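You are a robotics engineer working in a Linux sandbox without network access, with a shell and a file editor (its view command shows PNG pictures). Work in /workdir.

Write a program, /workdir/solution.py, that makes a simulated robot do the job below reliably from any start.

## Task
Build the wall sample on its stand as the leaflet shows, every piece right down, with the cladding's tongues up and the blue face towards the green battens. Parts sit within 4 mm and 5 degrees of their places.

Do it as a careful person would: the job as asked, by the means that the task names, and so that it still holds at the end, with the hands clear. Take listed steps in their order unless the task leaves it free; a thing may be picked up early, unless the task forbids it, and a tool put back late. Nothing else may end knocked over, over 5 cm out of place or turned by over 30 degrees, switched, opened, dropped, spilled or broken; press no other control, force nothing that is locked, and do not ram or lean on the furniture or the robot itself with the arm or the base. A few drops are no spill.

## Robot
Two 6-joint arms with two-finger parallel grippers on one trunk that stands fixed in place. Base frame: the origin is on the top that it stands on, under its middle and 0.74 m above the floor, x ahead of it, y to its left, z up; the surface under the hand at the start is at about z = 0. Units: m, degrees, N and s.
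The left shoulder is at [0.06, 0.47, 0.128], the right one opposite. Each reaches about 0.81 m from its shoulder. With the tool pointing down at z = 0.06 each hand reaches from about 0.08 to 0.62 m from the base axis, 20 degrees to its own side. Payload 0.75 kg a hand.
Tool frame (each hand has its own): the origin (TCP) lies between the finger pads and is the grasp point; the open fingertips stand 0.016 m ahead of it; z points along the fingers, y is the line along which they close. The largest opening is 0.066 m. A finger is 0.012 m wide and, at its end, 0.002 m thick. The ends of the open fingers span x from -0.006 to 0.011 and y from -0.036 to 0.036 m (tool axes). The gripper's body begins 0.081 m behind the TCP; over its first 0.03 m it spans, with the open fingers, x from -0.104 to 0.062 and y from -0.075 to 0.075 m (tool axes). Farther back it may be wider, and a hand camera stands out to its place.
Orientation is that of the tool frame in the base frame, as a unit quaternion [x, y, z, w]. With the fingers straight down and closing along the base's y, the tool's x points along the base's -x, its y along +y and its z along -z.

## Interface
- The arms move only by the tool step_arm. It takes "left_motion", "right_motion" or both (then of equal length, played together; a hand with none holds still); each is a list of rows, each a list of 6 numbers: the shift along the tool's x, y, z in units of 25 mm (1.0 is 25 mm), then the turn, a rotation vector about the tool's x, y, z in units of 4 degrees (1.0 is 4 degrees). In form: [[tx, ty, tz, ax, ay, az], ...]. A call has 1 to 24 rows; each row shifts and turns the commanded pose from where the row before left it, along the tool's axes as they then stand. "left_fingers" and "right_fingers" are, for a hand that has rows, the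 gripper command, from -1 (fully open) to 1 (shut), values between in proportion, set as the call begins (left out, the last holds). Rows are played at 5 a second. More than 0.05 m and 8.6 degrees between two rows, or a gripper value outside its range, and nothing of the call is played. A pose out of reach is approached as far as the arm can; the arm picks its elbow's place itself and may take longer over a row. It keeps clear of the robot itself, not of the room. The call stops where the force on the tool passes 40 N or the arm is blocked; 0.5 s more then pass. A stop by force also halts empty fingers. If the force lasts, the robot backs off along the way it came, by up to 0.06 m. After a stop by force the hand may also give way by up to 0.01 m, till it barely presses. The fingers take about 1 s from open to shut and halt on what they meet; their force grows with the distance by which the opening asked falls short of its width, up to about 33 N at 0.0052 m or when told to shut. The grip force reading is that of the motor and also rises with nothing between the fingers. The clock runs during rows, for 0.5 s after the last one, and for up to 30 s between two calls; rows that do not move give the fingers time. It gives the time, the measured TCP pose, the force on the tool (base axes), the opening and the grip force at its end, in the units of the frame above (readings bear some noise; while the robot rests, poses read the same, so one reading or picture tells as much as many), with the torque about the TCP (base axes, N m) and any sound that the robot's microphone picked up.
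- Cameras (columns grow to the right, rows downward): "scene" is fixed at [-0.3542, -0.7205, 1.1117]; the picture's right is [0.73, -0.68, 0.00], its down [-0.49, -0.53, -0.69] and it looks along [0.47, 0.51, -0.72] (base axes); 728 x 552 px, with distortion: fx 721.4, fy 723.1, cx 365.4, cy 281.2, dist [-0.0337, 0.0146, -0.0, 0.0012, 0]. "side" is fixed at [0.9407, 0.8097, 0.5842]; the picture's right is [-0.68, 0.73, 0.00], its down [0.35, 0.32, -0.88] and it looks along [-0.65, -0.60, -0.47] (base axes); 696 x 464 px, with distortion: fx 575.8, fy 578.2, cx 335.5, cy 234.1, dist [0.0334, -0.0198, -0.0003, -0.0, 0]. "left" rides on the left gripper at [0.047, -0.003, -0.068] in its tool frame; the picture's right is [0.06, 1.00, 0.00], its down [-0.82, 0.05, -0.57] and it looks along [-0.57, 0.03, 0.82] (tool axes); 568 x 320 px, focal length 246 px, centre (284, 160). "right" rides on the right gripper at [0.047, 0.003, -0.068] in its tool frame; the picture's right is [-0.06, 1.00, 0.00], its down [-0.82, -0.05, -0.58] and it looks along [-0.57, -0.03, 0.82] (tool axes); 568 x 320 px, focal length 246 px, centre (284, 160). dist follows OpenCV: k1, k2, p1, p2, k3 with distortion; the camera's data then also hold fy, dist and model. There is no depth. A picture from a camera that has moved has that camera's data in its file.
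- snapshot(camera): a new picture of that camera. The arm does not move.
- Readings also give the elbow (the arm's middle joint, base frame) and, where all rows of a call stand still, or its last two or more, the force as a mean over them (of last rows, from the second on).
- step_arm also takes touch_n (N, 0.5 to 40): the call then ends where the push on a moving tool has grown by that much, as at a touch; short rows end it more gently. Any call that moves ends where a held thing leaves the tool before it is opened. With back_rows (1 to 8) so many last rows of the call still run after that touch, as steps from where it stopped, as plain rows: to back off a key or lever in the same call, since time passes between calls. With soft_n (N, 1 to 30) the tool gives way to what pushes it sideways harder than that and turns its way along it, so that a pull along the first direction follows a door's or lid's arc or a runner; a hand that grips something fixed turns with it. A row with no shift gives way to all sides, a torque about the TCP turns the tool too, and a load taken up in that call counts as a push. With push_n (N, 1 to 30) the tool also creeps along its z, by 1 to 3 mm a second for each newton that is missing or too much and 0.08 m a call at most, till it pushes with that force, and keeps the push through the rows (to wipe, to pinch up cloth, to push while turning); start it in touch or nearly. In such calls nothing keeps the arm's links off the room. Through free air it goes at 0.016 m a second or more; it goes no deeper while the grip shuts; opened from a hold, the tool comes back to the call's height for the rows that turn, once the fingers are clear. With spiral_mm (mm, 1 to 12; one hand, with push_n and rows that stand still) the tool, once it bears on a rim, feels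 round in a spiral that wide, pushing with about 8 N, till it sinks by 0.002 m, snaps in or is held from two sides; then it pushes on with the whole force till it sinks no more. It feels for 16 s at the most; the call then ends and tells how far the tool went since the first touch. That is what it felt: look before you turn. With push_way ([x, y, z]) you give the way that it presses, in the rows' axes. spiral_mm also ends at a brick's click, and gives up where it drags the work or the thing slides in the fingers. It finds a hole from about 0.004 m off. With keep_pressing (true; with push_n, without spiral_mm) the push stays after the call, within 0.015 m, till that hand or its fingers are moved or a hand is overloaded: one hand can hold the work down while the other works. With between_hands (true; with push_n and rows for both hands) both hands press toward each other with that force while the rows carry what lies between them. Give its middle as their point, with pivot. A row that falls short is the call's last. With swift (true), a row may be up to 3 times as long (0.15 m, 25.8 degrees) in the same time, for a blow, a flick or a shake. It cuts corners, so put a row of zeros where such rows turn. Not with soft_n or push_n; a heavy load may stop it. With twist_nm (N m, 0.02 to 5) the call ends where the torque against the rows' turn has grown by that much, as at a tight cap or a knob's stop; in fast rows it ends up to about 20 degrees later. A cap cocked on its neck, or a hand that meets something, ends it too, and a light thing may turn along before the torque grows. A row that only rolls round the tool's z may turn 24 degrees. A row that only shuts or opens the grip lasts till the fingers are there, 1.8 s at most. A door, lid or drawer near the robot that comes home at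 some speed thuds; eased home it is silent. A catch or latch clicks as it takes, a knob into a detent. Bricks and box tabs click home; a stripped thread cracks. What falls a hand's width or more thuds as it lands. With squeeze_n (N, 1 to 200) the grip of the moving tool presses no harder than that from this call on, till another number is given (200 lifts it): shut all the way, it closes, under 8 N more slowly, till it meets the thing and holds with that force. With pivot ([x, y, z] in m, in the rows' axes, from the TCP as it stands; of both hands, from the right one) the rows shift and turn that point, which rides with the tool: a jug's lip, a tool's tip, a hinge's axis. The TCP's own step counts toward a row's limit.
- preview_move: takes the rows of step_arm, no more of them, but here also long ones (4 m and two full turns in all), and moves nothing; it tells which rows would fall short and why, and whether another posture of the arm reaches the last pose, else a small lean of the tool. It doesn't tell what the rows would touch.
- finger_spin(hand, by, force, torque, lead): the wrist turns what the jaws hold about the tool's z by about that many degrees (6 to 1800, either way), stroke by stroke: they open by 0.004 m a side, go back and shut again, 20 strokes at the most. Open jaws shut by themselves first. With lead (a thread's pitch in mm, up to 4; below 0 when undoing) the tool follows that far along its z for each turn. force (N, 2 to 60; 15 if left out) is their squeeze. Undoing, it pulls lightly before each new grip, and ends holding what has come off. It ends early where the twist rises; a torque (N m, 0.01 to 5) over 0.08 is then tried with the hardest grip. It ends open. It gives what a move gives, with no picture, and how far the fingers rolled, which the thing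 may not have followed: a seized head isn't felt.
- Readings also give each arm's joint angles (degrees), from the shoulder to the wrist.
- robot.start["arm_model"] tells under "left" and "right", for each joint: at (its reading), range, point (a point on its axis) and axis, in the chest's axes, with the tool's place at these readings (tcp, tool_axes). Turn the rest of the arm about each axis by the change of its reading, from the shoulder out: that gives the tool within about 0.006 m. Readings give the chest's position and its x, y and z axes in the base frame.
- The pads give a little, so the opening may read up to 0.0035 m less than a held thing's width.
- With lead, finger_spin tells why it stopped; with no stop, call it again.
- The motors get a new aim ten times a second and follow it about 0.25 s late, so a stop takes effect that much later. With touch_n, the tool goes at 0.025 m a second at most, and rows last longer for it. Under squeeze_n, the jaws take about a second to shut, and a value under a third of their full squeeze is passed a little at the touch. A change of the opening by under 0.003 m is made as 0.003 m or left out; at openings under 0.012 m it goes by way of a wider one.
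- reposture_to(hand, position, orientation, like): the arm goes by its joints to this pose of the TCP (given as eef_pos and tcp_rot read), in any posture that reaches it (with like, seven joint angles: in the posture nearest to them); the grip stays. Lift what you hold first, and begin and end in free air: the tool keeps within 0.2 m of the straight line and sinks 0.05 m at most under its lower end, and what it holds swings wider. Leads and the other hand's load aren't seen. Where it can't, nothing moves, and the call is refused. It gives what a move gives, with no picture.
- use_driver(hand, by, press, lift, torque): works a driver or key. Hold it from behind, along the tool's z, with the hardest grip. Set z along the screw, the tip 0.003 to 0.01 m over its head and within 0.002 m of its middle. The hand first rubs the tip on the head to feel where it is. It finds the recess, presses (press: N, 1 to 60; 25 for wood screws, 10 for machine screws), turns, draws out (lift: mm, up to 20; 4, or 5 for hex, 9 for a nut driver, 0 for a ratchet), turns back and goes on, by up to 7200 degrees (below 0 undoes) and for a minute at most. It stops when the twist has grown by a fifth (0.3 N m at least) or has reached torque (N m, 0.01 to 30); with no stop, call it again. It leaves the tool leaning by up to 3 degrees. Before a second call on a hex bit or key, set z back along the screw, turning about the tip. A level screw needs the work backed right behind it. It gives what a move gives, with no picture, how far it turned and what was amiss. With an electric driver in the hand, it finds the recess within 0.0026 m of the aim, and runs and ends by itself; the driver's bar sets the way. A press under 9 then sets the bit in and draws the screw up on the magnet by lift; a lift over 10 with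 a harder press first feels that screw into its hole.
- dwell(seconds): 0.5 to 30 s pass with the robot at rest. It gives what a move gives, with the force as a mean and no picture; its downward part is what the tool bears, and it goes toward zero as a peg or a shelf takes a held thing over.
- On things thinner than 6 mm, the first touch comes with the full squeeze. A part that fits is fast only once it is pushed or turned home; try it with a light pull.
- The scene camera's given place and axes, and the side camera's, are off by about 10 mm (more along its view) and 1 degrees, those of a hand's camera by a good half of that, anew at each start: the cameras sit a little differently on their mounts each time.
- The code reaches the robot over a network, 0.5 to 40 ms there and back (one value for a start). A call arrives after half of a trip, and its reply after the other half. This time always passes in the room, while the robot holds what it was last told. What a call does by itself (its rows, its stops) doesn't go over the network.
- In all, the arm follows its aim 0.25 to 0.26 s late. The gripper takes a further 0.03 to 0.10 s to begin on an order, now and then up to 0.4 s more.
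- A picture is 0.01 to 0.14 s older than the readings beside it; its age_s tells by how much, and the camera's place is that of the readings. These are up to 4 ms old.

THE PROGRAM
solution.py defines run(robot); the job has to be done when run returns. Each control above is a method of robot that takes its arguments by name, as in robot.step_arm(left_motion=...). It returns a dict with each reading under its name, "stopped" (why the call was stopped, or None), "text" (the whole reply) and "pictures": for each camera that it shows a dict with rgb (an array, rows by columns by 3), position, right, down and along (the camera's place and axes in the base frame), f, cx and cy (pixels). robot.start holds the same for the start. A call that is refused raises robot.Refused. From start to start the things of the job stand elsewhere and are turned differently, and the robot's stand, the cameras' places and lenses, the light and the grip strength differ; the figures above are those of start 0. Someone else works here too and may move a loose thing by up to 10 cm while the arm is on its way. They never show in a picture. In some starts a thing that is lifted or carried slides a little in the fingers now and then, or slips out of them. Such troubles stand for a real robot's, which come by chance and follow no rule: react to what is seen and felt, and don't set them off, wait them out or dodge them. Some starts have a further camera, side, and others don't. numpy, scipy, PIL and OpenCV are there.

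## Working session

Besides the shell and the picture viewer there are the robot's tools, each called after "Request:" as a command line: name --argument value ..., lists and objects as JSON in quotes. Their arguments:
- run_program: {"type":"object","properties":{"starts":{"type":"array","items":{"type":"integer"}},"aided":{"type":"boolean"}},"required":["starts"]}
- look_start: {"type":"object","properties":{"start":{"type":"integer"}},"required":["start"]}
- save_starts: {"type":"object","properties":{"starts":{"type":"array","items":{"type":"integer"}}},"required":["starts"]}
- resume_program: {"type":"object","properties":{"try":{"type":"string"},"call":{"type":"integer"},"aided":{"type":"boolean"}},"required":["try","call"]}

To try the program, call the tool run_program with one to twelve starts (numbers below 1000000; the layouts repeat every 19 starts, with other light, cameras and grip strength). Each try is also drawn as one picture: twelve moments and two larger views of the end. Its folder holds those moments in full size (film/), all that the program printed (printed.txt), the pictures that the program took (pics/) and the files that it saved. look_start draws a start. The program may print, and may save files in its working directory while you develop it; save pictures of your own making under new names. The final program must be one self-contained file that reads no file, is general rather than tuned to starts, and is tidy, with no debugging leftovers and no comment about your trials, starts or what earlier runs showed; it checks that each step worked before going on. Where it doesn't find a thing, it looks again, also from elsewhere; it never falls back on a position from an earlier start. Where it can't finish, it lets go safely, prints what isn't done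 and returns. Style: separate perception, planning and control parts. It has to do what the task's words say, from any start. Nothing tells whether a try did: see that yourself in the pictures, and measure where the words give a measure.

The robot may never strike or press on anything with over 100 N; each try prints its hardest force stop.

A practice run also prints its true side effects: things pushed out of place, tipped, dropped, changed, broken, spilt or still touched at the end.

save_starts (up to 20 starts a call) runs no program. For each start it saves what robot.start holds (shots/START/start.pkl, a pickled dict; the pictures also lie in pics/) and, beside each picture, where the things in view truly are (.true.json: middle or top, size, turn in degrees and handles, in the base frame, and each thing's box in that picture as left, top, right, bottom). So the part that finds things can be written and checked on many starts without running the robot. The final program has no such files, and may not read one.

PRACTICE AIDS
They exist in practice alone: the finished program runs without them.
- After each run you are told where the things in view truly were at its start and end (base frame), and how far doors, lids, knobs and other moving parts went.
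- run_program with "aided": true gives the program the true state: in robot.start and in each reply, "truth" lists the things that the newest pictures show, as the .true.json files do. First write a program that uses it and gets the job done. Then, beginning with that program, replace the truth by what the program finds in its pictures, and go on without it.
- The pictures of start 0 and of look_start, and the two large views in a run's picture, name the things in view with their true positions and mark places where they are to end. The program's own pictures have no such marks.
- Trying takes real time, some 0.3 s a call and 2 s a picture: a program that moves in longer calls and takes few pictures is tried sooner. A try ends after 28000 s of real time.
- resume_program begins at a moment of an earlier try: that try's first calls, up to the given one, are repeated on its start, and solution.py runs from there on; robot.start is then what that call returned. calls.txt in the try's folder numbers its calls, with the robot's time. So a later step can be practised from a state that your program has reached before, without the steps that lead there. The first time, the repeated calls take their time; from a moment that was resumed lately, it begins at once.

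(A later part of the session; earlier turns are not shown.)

```bash
cd /workdir && cat src/50_plan.py
```

```text
# ======================================================================================
# Planning
# ======================================================================================

@dataclass
class Way:
    """Poses in the stand's axes: a part is lined up at each stop, led through the entry, then lowered to the end."""
    stops: np.ndarray
    entry: np.ndarray
    end: np.ndarray

    def poses(self):
        return np.r_[self.stops, self.entry, [self.end]]


@dataclass
class Place:
    """Where a part goes, and the stops on its way there, in the stand's axes and in millimetres.

    The last stop but one is 5 mm over the part's slot or tenon; a part that has neither is let go there.
    """
    kind: Kind
    stops: list
    tipped: bool = False  # a long board goes in with one corner first

    def pose(self):
        return shift(np.multiply(self.stops[-1], MM))

    def error(self, pose):
        """How far the part's middle is shifted and turned from this place."""
        middle = shift(self.kind.middle)
        return vector_of(inverse(self.pose() @ middle) @ pose @ middle)

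    def free_drop(self):
        """The height over its place from which on the stand holds the part, so that it can be let go."""
        return (self.stops[-2][Z] - 17 - self.stops[-1][Z]) * MM

    def is_guided(self):
        return bool(self.free_drop() > 0)

    def holds(self, pose):
        offset = (pose - self.pose())[:3, 3]
        return norm(offset[:2]) < 0.004 and offset[Z] < self.free_drop()

    def entries(self):
        """(cost, stops, entry) for each way of getting the part in.

        Tipped, its low corner has room to spare. That corner is then slid to the end of the slot,
        which leaves all the play to the other corner as the part is levelled.
        """
        stops = shift(np.multiply(self.stops[:-1], MM))
        depth, beyond = 13, 2 + 20 * self.kind.height
        yield 4 * self.tipped, stops, raised([-depth * MM] * self.is_guided()) @ stops[-1]
        for side in (-1, 1) if self.tipped else ():
            corner = shift([0, side * self.kind.boxes.halves[0, Y], 0])
            poses = np.array([stops[-1] @ shift([0, side * out * MM, -down * MM]) @ corner @ turn(X, -side * roll * DEG) @ inverse(corner)
                              for out, down, roll in ((-3.5, 1, 5), (-3.5, depth, 5), (beyond, depth, 5), (beyond, depth, 0))])
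            yield 0, np.r_[stops[:-1], poses[:1]], poses[1:]

    def releases(self):
        """(cost, pose) for letting go in the place itself, or above it where the hand has no room lower."""
        heights = np.arange(0.01, self.free_drop() + MM / 2, 0.012)
        return [(0, self.pose()), *zip(8 + heights / 0.008, raised(heights) @ self.pose())]


# In the order of the leaflet's steps.
WALL = [Place(PLASTER, [(-82.4, 0, 62), (-82.4, 0, 39), (-82.4, 0, 12)], tipped=True),
        Place(STRAND, [(-38, 0, 100), (-64, 0, 72), (-64.5, 0, 39), (-64.5, 0, 12)], tipped=True),
        *[Place(CLADDING, [(74.2, 0, 182), (74.2, 0, 163), (74.2, 0, z)], tipped=True) for z in (34, 74, 114)],
        *[Place(BATTEN, [(26, y, 84), (47.5, y, 39), (47.5, y, 12)]) for y in (-44.7, 44.7)],
        Place(FIBRE, [(0, 0, 100), (20, 0, 70), (20, 0, 39), (20, 0, 12)], tipped=True),
        Place(INSULATION, [(-24, 0, 203), (-24, 0, 189), (-24, 0, 66.5), (-24, 0, 64)]),
        *[Place(STUD, [(-24, y * side, z) for y, z in ((60, 203), (60, 189), (60, 92), (53.5, 87), (53.5, 64))]) for side in (-1, 1)],
        Place(PLATE, [(-24, 0, 235), (-24, 0, 217), (-24, 0, 184)])]

TILTS = np.array([0] + [tilt * side for tilt in (7, 14, 21, 30, 45, 60, 75, 90) for side in (-1, 1)]) * DEG
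CLOSING = {X: turn(Z, np.pi / 2) @ UPSIDE_DOWN, Y: UPSIDE_DOWN, Z: turn(X, np.pi / 2)}
SQUARE = np.zeros((1, 2))
SKEWS = np.concatenate([np.array([(15, 0), (27, 0), (38, 0), (0, 8), (0, 13), (0, 21), (0, 30)]) * side for side in (-DEG, DEG)])
APPROACH = np.array([0, 0.015, 0.035, 0.06])
REGRASP_COST = 5.0


@dataclass
class Grasps:
    """Ways to hold a thing: tool poses in its axes, the widths between the pads, and how poor each hold is."""
    tools: np.ndarray
    widths: np.ndarray
    costs: np.ndarray

    def __getitem__(self, which):
        return Grasps(self.tools[which], self.widths[which], self.costs[which])


@cache
def grasps_of(kind):
    rows = []
    for order, (axis, width, points) in enumerate(kind.grips):
        tilts = np.arange(0, 360, 15) * DEG if axis == Z else TILTS
        for rank, point in enumerate(points):
            tools = (shift(np.multiply(point, MM)) @ CLOSING[axis] @ turn(Y, tilts)[:, None] @ [UPRIGHT, HALF_TURN]).reshape(-1, 4, 4)
            free = hand_boxes((width + 4) * MM).at(tools).gap(kind.boxes) > 0.0015
            rows += [(tool, width * MM, 0.3 * order + 0.8 * rank / len(points)) for tool in tools[free]]
    return Grasps(*map(np.array, zip(*rows)))


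def pick_opening(width, skew=SQUARE[0]):
    return np.minimum(width + 0.016 + 0.027 * norm(skew), FULL_OPENING)


def release_opening(width):
    return min(width + 0.007, FULL_OPENING)


def skewed(tools, skew):
    """Tool poses swivelled and rolled out of square with the thing, which the shutting pads then turn."""
    level = shift(tools[..., :3, 3] - [0, 0, 0.008]) @ turn(Z, np.arctan2(tools[..., 1, 1], tools[..., 0, 1]))
    return level @ turn(Z, skew[0]) @ turn(Y, skew[1]) @ inverse(level) @ tools


def posture_costs(arm, ways, spare=DEG):
    """How awkward each way (..., steps, 4, 4) of the tool is for the arm; infinite where it is out of reach."""
    q = arm.solve(ways)
    slack = arm.slack(q).min(-1)
    lean = np.arccos(np.clip(-ways[..., 0, 2, 2], -1, 1))
    cost = 2 * np.exp(-np.maximum(slack, 0) / (5 * DEG)) + (lean / (45 * DEG)) ** 2
    for trouble in arm.troubles:
        cost += 4 * np.exp(-np.square(norm((q - trouble)[..., :5]).min(-1) / (18 * DEG)))
    smooth = np.abs(np.diff(q, axis=-2)).max((-1, -2)) < 35 * DEG
    return np.where((slack > spare) & smooth & (np.abs(ways[..., 0, 2, 1]) < 0.55) & (lean < 100 * DEG), cost, np.inf)


def way_costs(arm, ways, openings, obstacles, least=0.001, spare=DEG):
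    """posture_costs for ways (n, steps, 4, 4), raised for tight spots and infinite where the hand would touch."""
    costs = posture_costs(arm, ways, spare)
    for opening in np.unique(openings[np.isfinite(costs)]):
        which = np.isfinite(costs) & (openings == opening)
        gaps = clearance(arm, arm.solve(ways[which]).reshape(-1, 6), hand_boxes(opening), obstacles)
        gaps = gaps.reshape(which.sum(), -1).min(1)
        costs[which] += np.where(gaps > least, 6 / (1 + np.exp(gaps / 0.002)) + 2 * np.exp(-gaps / 0.008), np.inf)
    return costs


def hold_costs(kind, poses, grasps):
    """Rises with the torque that the thing's weight has about the closing axis."""
    tools = poses @ grasps.tools
    lever = np.cross(kind.centre(poses) - tools[..., :3, 3], tools[..., :3, 1])[..., 2]
    return (lever * kind.volume / 7e-6) ** 2


@dataclass
class Move:
    """One hand's part of a transfer: how it takes the body and, unless that goes to the wall, where it sets it down."""
    cost: float
    arm: ArmModel
    body: Body
    twin: np.ndarray
    grasp: np.ndarray
    width: float
    skew: np.ndarray
    spot: np.ndarray = None

    def tool(self):
        return skewed(self.body.pose() @ self.twin @ self.grasp, self.skew)

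    def opening(self):
        return pick_opening(self.width, self.skew)


class Planner:
    """Finds which hand takes a part and how, by way of the table where one hold cannot do both ends."""

    def __init__(self, scene):
        self.scene = scene

    def next_move(self, place, bodies):
        """The first move of the best plan that brings one of these bodies to the place, or None."""
        grasps = grasps_of(place.kind)
        ends = self.ends(place, bodies)
        for skews, least in ((SQUARE, 0.001), (SQUARE, -0.005), (SKEWS, 0.001)):
            picks = [pick for body in bodies for arm in ends for pick in self.picks(arm, body, grasps, skews, least)]
            moves = [replace(pick, cost=pick.cost + ends[pick.arm][index]) for pick, index in picks]
            best = min(moves, key=lambda move: move.cost, default=None)
            if picks and best.cost > 2 * REGRASP_COST:
                moves += [move for body in bodies for move in self.regrasps([p for p, _ in picks if p.body is body], ends)]
                best = min(moves, key=lambda move: move.cost)
            if picks and np.isfinite(best.cost):
                return best
        return None

    def way_in(self, move, place):
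        """The best way to the place for the body as the hand really holds it, or None."""
        held = Grasps(inverse(move.body.on_carrier())[None], np.array([move.width]), 0)
        entries, releases = self.insertions(move.arm, place, held, [move.body], -0.001, -0.5 * DEG)
        if np.isfinite(entries.min() + releases.min()):
            return Way(*list(place.entries())[entries.argmin()][1:], place.releases()[releases.argmin()][1])
        return None

    def spot_for(self, move, place):
        """Where to set down the body as the hand really holds it, or None."""
        held = replace(move, cost=0, grasp=inverse(move.body.on_carrier()))
        if move.spot is not None:
            way = backed_off(move.spot @ held.grasp, APPROACH)[None]
            free = move.body.kind.boxes.at(move.spot).gap(self.scene.things(move.body)) > 0.01
            if free and np.isfinite(posture_costs(move.arm, way, -0.5 * DEG)):
                return move.spot
        return next((regrasp.spot for regrasp in self.regrasps([held], self.ends(place, [move.body]))), None)

    def push(self, body, pose):
        """The arm and the tool pose with which shut fingers best press the body down to this pose, or None."""
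        high_end = np.sign(body.pose()[2, Y]) * (abs(body.pose()[2, Y]) > DEG) * 0.4 * body.kind.boxes.halves[-1, Y]
        yaw, lean, roll = np.mgrid[0:360:30, 0:31:10, 0:360:30].reshape(3, -1) * DEG
        tools = pose @ shift([0, high_end, body.kind.height]) @ turn(Z, yaw) @ turn(Y, lean) @ turn(Z, roll) @ UPSIDE_DOWN @ raised(-0.016)
        ways = raised(np.linspace(0, body.pose()[2, 3] - pose[2, 3] + 0.025, 5)) @ tools[:, None]
        options = [(cost, arm, tool) for arm in self.scene.arms.values()
                   for cost, tool in zip(way_costs(arm, ways, np.zeros(len(ways)), self.scene.things(body)), tools)]
        cost, arm, tool = min(options, key=lambda option: option[0])
        return (arm, tool) if np.isfinite(cost) else None

    def ends(self, place, bodies):
        """For each arm, the cost of fitting the part with each grasp."""
        grasps, pose = grasps_of(place.kind), self.scene.all_of(STAND)[0].pose() @ place.pose()
        return {arm: np.maximum(*[costs.min(0) for costs in self.insertions(arm, place, grasps, bodies)])
                + grasps.costs + hold_costs(place.kind, pose, grasps) for arm in self.scene.arms.values()}

    def insertions(self, arm, place, grasps, bodies, least=0.001, spare=DEG):
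        """The costs of the place's entries and of its releases (rows) with each grasp (columns)."""
        stand, obstacles = self.scene.all_of(STAND)[0].pose(), self.scene.things(*bodies)
        openings = np.array([release_opening(width) for width in grasps.widths])

        def costs_along(poses):
            tools = stand @ np.array([pose for a, b in zip(poses, poses[1:]) for pose in steps(a, b, 0.02)]) @ grasps.tools[:, None]
            return way_costs(arm, tools, openings, obstacles, least, spare)

        def costs_above(pose, heights):
            return posture_costs(arm, backed_off(stand @ pose @ grasps.tools, heights), spare)

        entries = [cost + costs_along([stops[0], *stops, *entry]) + np.minimum(costs_above(stops[0], [0, 0.04, 0.08]), 3)
                   for cost, stops, entry in place.entries()]
        mouth = shift(np.multiply(place.stops[-2], MM))
        releases = [cost + costs_along([mouth, mouth, pose]) + np.minimum(costs_above(pose, [0, 0.04]), 3)
                    + np.where(np.isfinite(costs_above(pose, APPROACH[:3])), 0, np.inf) for cost, pose in place.releases()]
        return np.array(entries), np.array(releases)

    def picks(self, arm, body, grasps, skews, least):
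        """(move, index of its grasp) for each way in which the arm can take the body from where it lies."""
        others = self.scene.things(body)
        for twin in body.kind.twins:
            pose = body.pose() @ twin
            for skew in skews:
                ways = backed_off(skewed(pose @ grasps.tools, skew), APPROACH)
                obstacles = Boxes.join([others, body.boxes()]) if skew.any() else others
                costs = way_costs(arm, ways, pick_opening(grasps.widths, skew), obstacles, least)
                costs += hold_costs(body.kind, pose, grasps) + norm(skew) / (12 * DEG)
                for index in np.flatnonzero(np.isfinite(costs)):
                    held = body.kind.boxes.at(ways[index, 0] @ inverse(grasps.tools[index]))
                    if not skew.any() or held.gap(Boxes.join([others, arm.foot()])) > 0.003:
                        yield Move(costs[index], arm, body, twin, grasps.tools[index], grasps.widths[index], skew), index

    def spots(self, body, count):
        """Random poses in which the body could rest in a free part of the table, and how crowded each one is."""
        kind, rng = body.kind, self.scene.rng
        rests = [rest @ twin for rest in kind.rests for twin in kind.twins if kind not in SHEETS or rest is kind.rests[0]]
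        places = np.c_[rng.uniform(0.1, 0.56, count), rng.uniform(-0.55, 0.55, count), np.zeros(count)]
        poses = shift(places) @ turn(Z, rng.uniform(0, 2 * np.pi, count)) @ np.array(rests)[rng.integers(len(rests), size=count)]
        room = kind.boxes.at(poses).gap(Boxes.join([self.scene.things(body), *[a.foot() for a in self.scene.arms.values()]]))
        inland = np.array([cv2.pointPolygonTest(self.scene.table, place[:2], True) for place in places])
        free = (room > 0.018) & (inland > 0.09)
        return poses[free], 4 * np.exp(-room[free] / 0.025)

    def regrasps(self, picks, ends):
        """Moves to the table from where one more move reaches the wall; failing that, ones that stand the body up."""
        if not picks:
            return
        body, obstacles = picks[0].body, self.scene.things(picks[0].body)
        kind, grasps = body.kind, grasps_of(body.kind)
        spots, crowding = self.spots(body, 2500)
        picks = sorted(picks, key=lambda pick: pick.cost)
        picks = picks[:20] + picks[20::1 + len(picks) // 40]
        finals = [(arm, twin, index) for arm, costs in ends.items() for index in np.argsort(costs)[:16]
                  if np.isfinite(costs[index]) for twin in kind.twins]

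        def costs_at(arm, poses, grasp, width, checked):
            ways = backed_off(poses @ grasp, APPROACH if checked else APPROACH[[0, -1]])
            reach = way_costs(arm, ways, np.full(len(ways), pick_opening(width)), obstacles, 0.003) if checked else posture_costs(arm, ways)
            return reach + hold_costs(kind, poses, Grasps(grasp, width, 0))

        for checked in (False, True):
            down = np.array([pick.cost + costs_at(pick.arm, spots, pick.grasp, pick.width, checked) for pick in picks])
            onward = np.min([ends[arm][i] + costs_at(arm, spots @ twin, grasps.tools[i], grasps.widths[i], checked)
                             for arm, twin, i in finals] + [np.full(len(spots), np.inf)], 0)
            stepping_stone = 40 + 10 * (np.abs(spots[:, 2, 2]) < 0.5) + 40 * norm(spots[:, :2, 3] - [0.35, 0])
            total = down.min(0) + np.minimum(onward, stepping_stone) + crowding + REGRASP_COST * (2 if kind in SHEETS else 1)
            best = np.argsort(total)[:60]
            spots, crowding = spots[best], crowding[best]
        if len(best) and np.isfinite(total[best[0]]):
            yield replace(picks[down[:, best[0]].argmin()], cost=total[best[0]], spot=spots[0])
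```

```bash
cd /workdir && cat src/60_control.py src/65_skills.py
```

```text
# ======================================================================================
# Control
# ======================================================================================

FINGERTIPS = np.array([[x, 0, z] for x in (-0.02, 0.02) for z in (-0.02, 0.016)])
STRIDE, SHORT_STRIDE = 0.011, 0.007  # the longest steps near things and into a slot
JAM = 0.005  # the lag that tells that a step met something


class Setback(Exception):
    """A step did not work, and has to be planned afresh."""


class Drive:
    """Moves one arm so that its joints read what is asked, in spite of their friction.

    Each joint trails its command by a play that opposes its last motion, which is allowed for.
    The command also carries a bias, which is learnt from where the joints come to rest.
    """

    PLAY = np.array([0.28, -0.08, 0.43, 0.14, 0.11, 0.28]) * DEG
    PLAY_BY_REACH = np.array([0, 1.68, 0, 0, 0, 0]) * DEG
    ROW_UNITS = np.r_[[0.025] * 3, [4 * DEG] * 3]

    def __init__(self, robot, arm):
        self.robot, self.arm = robot, arm
        self.aim, self.lag = read_pose(robot.start, arm.hand), np.zeros(6)

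    def step(self, rows, **options):
        """Plays rows; tells whether the arm reached them all. If not, its command starts afresh from where it is."""
        hand = self.arm.hand
        reply = self.robot.step_arm(**{f"{hand}_motion": rows}, **options)
        self.arm.read(reply)
        reached = not reply["stopped"] and "out of reach" not in reply["text"]
        if not reached:
            self.aim, self.lag = read_pose(reply, hand), np.zeros(6)
        if reply["stopped"]:
            raise Setback(f"the {hand} arm stopped: {reply['stopped']}")
        return reached

    def follow(self, path, pace=0.03, touching=False):
        """Goes through the postures of path, easing in and out; pace is the hand's way in one row."""
        start = self.arm.q
        path = np.array([start, *path])
        legs = np.maximum(travel(self.arm, path[:-1], path[1:]), np.abs(np.diff(path, axis=0)).max(1) * 0.3)
        along = np.r_[0, np.cumsum(legs + 1e-6)]
        speeds = np.ones(int(along[-1] / pace) + 3)
        speeds[[0, -1]], speeds[-2] = 0.4, 0.7
        postures = np.stack([np.interp(np.cumsum(speeds) / speeds.sum() * along[-1], along, joint) for joint in path.T], 1)
        rows = []
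        for before, posture in zip([start, *postures], postures):
            self.lag = np.clip(self.lag + (posture - before) / (0.06 * DEG), -1, 1)
            reach = norm(link_frames(np.zeros(3), posture)[4][:2, 3])
            command = posture + (self.PLAY + self.PLAY_BY_REACH * reach) * self.lag
            command[0] = np.clip(command[0], *self.arm.range[:, 0])
            rows += self.rows_to(link_frames(self.arm.shoulder, command)[-1])
        rows.append([0.0] * 6)
        reached = all(self.step(rows[first:first + 24]) for first in range(0, len(rows), 24))
        if not reached and travel(self.arm, self.arm.q, path[-1]) > 0.008:
            raise Setback(f"the {self.arm.hand} arm fell short")
        if reached and not touching:
            bias = min(0.5 + along[-1] / 0.2, 1) * (path[-1] - self.arm.q)
            self.aim = link_frames(self.arm.shoulder, command - bias)[-1]

    def rows_to(self, aim):
        motion = vector_of(inverse(self.aim) @ aim)
        count = int(max(norm(motion[:3]) / 0.048, norm(motion[3:]) / (8.3 * DEG))) + 1
        part = pose_of(np.r_[0, 0, 0, motion[3:] / count])[:3, :3]
        self.aim = aim
        return [(np.r_[motion[:3] @ np.linalg.matrix_power(part, i), motion[3:]] / count / self.ROW_UNITS).tolist()
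                for i in range(count)]

    def glide(self, tool, pace=0.015, touching=False):
        """Moves the tool along a straight line."""
        path = self.arm.solve(steps(self.arm.pose(), tool, 0.015))
        if self.arm.slack(path).min() < min(self.arm.slack(self.arm.q), 0) - 1.5 * DEG:
            raise Setback(f"the {self.arm.hand} arm does not reach")
        self.follow(path, pace, touching)

    def miss(self, tool, points):
        """How far points that ride with the tool are from where this pose would have them."""
        return transform(self.arm.pose(), points) - transform(tool, points)

    def settle(self, tool, points, tolerance):
        """Corrects until points that ride with the tool are this near their places, as seen from above."""
        for _ in range(4):
            if norm(self.miss(tool, points) * [1, 1, 0.3]).max() < tolerance:
                break
            self.glide(tool)

    def stride(self, tool, points):
        """One step near things, with a second try for joints that stick; tells whether the points got down."""
        for extra in (0, 0.004):
            self.glide(raised(-extra) @ tool, touching=True)
            if self.miss(tool, points)[:, Z].max() < JAM:
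                return True
        return False

    def descend(self, tool):
        """Goes to this pose stride by stride; tells whether it got there without meeting anything."""
        return all(self.stride(step, FINGERTIPS) for step in steps(self.arm.pose(), tool, STRIDE))

    def press(self, tool, firmness):
        """Lowers the tool past this pose until it is held back by firmness (a distance), then eases off."""
        for extra in (0.001, 0.004, 0.007):
            goal = raised(-firmness - extra) @ tool
            self.glide(goal, touching=True)
            if self.arm.pose()[2, 3] - goal[2, 3] > firmness:
                break
        self.lag[:] = 0
        self.follow([self.arm.q], touching=True)

    def fingers(self, opening):
        command = float(np.clip(1 - 2 * opening / FULL_OPENING, -1, 1))
        self.step([[0.0] * 6], **{f"{self.arm.hand}_fingers": command})


# ---- Skills --------------------------------------------------------------------------

SHUT_HAND = hand_boxes(0)


class Skills:
    """Moves under the eyes of the hand cameras; each raises Setback where it does not work."""

    def __init__(self, robot):
        self.robot, self.scene = robot, Scene(robot.start)
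        self.arms = list(self.scene.arms.values())
        self.drives = {arm: Drive(robot, arm) for arm in self.arms}

    def picture(self, arm):
        return View(self.robot.snapshot(camera=arm.hand)["pictures"][arm.hand], arm, self.scene.other(arm))

    # Getting about

    def go(self, arm, goal, floor=0.0):
        scene = self.scene
        path = route(arm, arm.q, goal, scene.carried(arm), scene.obstacles(arm), scene.rng, floor)
        if path is None:
            raise Setback(f"there is no free route for the {arm.hand} arm")
        for posture in path:
            room = clearance(arm, np.array([arm.q, posture]), scene.carried(arm), scene.obstacles(arm)).min()
            self.drives[arm].follow([posture], 0.035 if room > 0.035 else 0.025)

    def park(self, arm):
        goal = mirrored(arm.hand, PARKED)
        if np.abs(arm.q - goal).max() > 3 * DEG:
            self.go(arm, goal, SURVEY_HEIGHT if self.scene.missing else 0)

    def back_off(self, arm):
        """Lifts the hand, with what it holds, clear of what is around it."""
        scene = self.scene
        around = Boxes.join([scene.obstacles(arm), *[body.boxes().grown(0.02) for body in scene.lost]])
        distance = rise(arm, arm.pose(), scene.carried(arm) if scene.on(arm) else SHUT_HAND, around, 0.03)
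        start = arm.pose()
        for part in [0.012, distance] if distance > 0.02 else [distance] if distance else []:
            self.drives[arm].glide(backed_off(start, [part])[0], touching=part < distance)

    def tour(self, stops):
        """Pictures from these (arm, posture) stops, high over the table."""
        views = []
        for arm, posture in stops:
            try:
                self.park(self.scene.other(arm))
                self.go(arm, posture, SURVEY_HEIGHT)
                views.append(self.picture(arm))
            except Setback as reason:
                print(f"Leaving out one view: {reason}.")
        return views

    # Taking and setting down

    def take(self, move):
        arm, body, drive = move.arm, move.body, self.drives[move.arm]
        self.park(self.scene.other(arm))
        drive.fingers(move.opening())
        planned = move.tool()
        hover = rise(arm, planned, SHUT_HAND, body.boxes(), 0.03)
        self.go(arm, arm.solve(backed_off(planned, [hover])[0]))
        body.loosen(LEANING / 2)
        view = self.picture(arm)
        self.scene.check_table(view)
        if body in self.scene.bodies:
            self.scene.reconsider(view, body)

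        def aim(distance):
            change = vector_of(inverse(planned) @ move.tool())
            if body not in self.scene.bodies or norm(change[:3]) > 0.012 or norm(change[3:]) > 10 * DEG:
                raise Setback("it is not where it was")
            return backed_off(move.tool(), [distance])[0]

        near = max(hover - 0.024, 0)
        drive.settle(aim(near), FINGERTIPS, 0.002)
        self.confirm(arm, body)
        drive.settle(aim(near), FINGERTIPS, 0.0012)
        if not drive.descend(aim(0)):
            raise Setback("the fingers met something")
        self.confirm(arm, body)
        drive.settle(aim(0), FINGERTIPS, 0.0015)
        self.grip(move)
        self.back_off(arm)
        self.watch(body, arm)

    def confirm(self, arm, body):
        body.loosen(2 * CREEP)
        self.scene.check(self.picture(arm), [body])

    def grip(self, move):
        """Shuts the fingers; the pads square the body, which keeps its place within their plane."""
        arm, body = move.arm, move.body
        self.drives[arm].fingers(0)
        if not -0.006 < arm.opening - move.width < 0.002 + 0.045 * norm(move.skew):
            self.drives[arm].fingers(move.opening())
            self.scene.lose(body)
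            raise Setback("the fingers did not close on it")
        slid = vector_of(inverse(arm.pose()) @ move.tool()) * [1, 0, 1, 0, 1, 0]
        body.put(arm.pose() @ pose_of(slid) @ inverse(move.grasp), GRIPPED + norm(move.skew) * SLIP, arm, arm.pose())
        arm.load_changed()

    def watch(self, body, *arms):
        """Takes new pictures of a held body and of the stand."""
        stands = self.scene.all_of(STAND)
        if body.carrier.opening < 0.005:
            raise Setback("it slipped out of the fingers")
        body.loosen(WOBBLE)
        for stand in stands:
            stand.loosen(CREEP)
        views = [self.picture(arm) for arm in arms]
        for view in views:
            self.scene.check(view, stands)
            if stands != self.scene.all_of(STAND):
                raise Setback("the stand is not where it was")
        if body.carrier in arms:
            self.scene.find_held(views, body)
        for view in views:
            self.scene.observe(view, [body], may_move=True)

    def let_go(self, body, opening, carrier=None):
        arm = body.carrier
        self.drives[arm].fingers(opening)
        body.put(body.pose(), LEANING / 2, carrier)
        arm.load_changed()

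    def set_down(self, move, spot):
        arm, body, drive = move.arm, move.body, self.drives[move.arm]

        def aim(height):
            return raised(height) @ spot @ inverse(body.on_carrier())

        self.park(self.scene.other(arm))
        self.go(arm, arm.solve(aim(0.03)))
        self.watch(body, arm)
        drive.settle(aim(0.007), body.kind.boxes.at(body.on_carrier()).corners()[0], 0.0015)
        drive.press(aim(0), 0.002)
        self.let_go(body, pick_opening(move.width))
        body.put(body.kind.levelled(body.pose())[0], FLAT)
        self.back_off(arm)
        self.scene.check_table(self.picture(arm))

    def leave(self, body):
        """Lowers a held body onto whatever is below it, and lets go."""
        arm = body.carrier
        with suppress(Setback):
            self.drives[arm].descend(raised(-body.boxes().bottom()) @ arm.pose())
        self.let_go(body, pick_opening(arm.opening))
        self.back_off(arm)

    # Fitting parts

    def post_observer(self, body, way):
        """Brings the other hand to where it sees the body go in."""
        scene, arm = self.scene, body.carrier
        observer, stand = scene.other(arm), scene.all_of(STAND)[0].pose()
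        self.drives[observer].fingers(FULL_OPENING)
        poses = stand @ np.r_[raised([0.04]) @ way.stops[0], way.poses()]
        postures = [arm.q, *arm.solve(poses @ inverse(body.on_carrier()))]
        swept = Boxes.join([arm.foot(), body.kind.boxes.at(poses[1]), *[arm.boxes(q) for q in postures]])
        for posture in viewpoints(scene, self.picture(observer), body, stand @ way.stops[-1], swept)[:4]:
            try:
                return self.go(observer, posture)
            except Setback as reason:
                print(f"Trying another viewpoint: {reason}.")

    def aim(self, body, pose):
        """The tool pose that gives a held body this pose in the stand's axes."""
        return self.scene.all_of(STAND)[0].pose() @ pose @ inverse(body.on_carrier())

    def line_up(self, body, pose):
        arm, drive = body.carrier, self.drives[body.carrier]
        for _ in range(4):
            drive.settle(self.aim(body, pose), body.underside(), 0.0008)
            self.watch(body, arm, self.scene.other(arm))
            if norm(drive.miss(self.aim(body, pose), body.underside()) * [1, 1, 0.3]).max() < 0.0011:
                break

    def advance(self, body, poses, stride):
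        """Leads a held body from the first of these poses through the others; tells whether it got there.

        The tool's way is fixed at the start: to follow the stand with a part that is in it would drag it along.
        """
        arm, drive, held = body.carrier, self.drives[body.carrier], body.on_carrier()
        tools = [self.aim(body, pose) for a, b in zip(poses, poses[1:]) for pose in steps(a, b, stride)]
        for count, tool in enumerate(tools, 1):
            if not drive.stride(tool, body.underside()) or count % 2 == 0 or count == len(tools):
                self.watch(body, self.scene.other(arm))
            if drive.miss(tool @ held @ inverse(body.on_carrier()), body.underside())[:, Z].max() > JAM:
                return False
        return True

    def insert(self, body, way, aside):
        """Leads a held body along the way, entering this far aside of it; tells whether it got to the end."""
        arm, observer = body.carrier, self.scene.other(body.carrier)
        self.park(observer)
        self.go(arm, arm.solve(self.aim(body, way.stops[0])))
        self.post_observer(body, way)
        self.watch(body, arm, observer)
        self.drives[arm].glide(self.aim(body, way.stops[0]))
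        for a, b in zip(way.stops[1:], way.stops[2:]):
            self.line_up(body, a)
            if not self.advance(body, [a, b], STRIDE):
                return False
        self.line_up(body, shift(aside) @ way.stops[-1])
        if not len(way.entry):
            return True
        if not self.advance(body, shift(aside) @ np.r_[way.stops[-1:], way.entry], SHORT_STRIDE):
            return False
        here = self.scene.on_stand(body)
        return self.advance(body, [here, shift([*here[:2, 3], way.end[Z, 3]])], STRIDE)

    def release(self, move, place):
        """Lets go of a body in the stand, after pressing it home if it has come that far down its slot."""
        arm, body = move.arm, move.body
        proud = place.error(self.scene.on_stand(body))[Z]
        if place.is_guided() and proud < JAM:
            self.drives[arm].press(raised(-proud) @ arm.pose(), 0.003)
            self.watch(body, self.scene.other(arm))
        self.let_go(body, release_opening(move.width), self.scene.all_of(STAND)[0])
        self.back_off(arm)

    def push_down(self, arm, tool, height):
        """Presses with shut fingers from this height above the tool pose down to it."""
        drive = self.drives[arm]
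        self.park(self.scene.other(arm))
        drive.fingers(0)
        self.go(arm, arm.solve(raised(height + 0.02) @ tool))
        drive.settle(raised(height + 0.006) @ tool, FINGERTIPS, 0.0015)
        drive.descend(tool)
        drive.press(arm.pose(), 0.005)
        self.back_off(arm)
```

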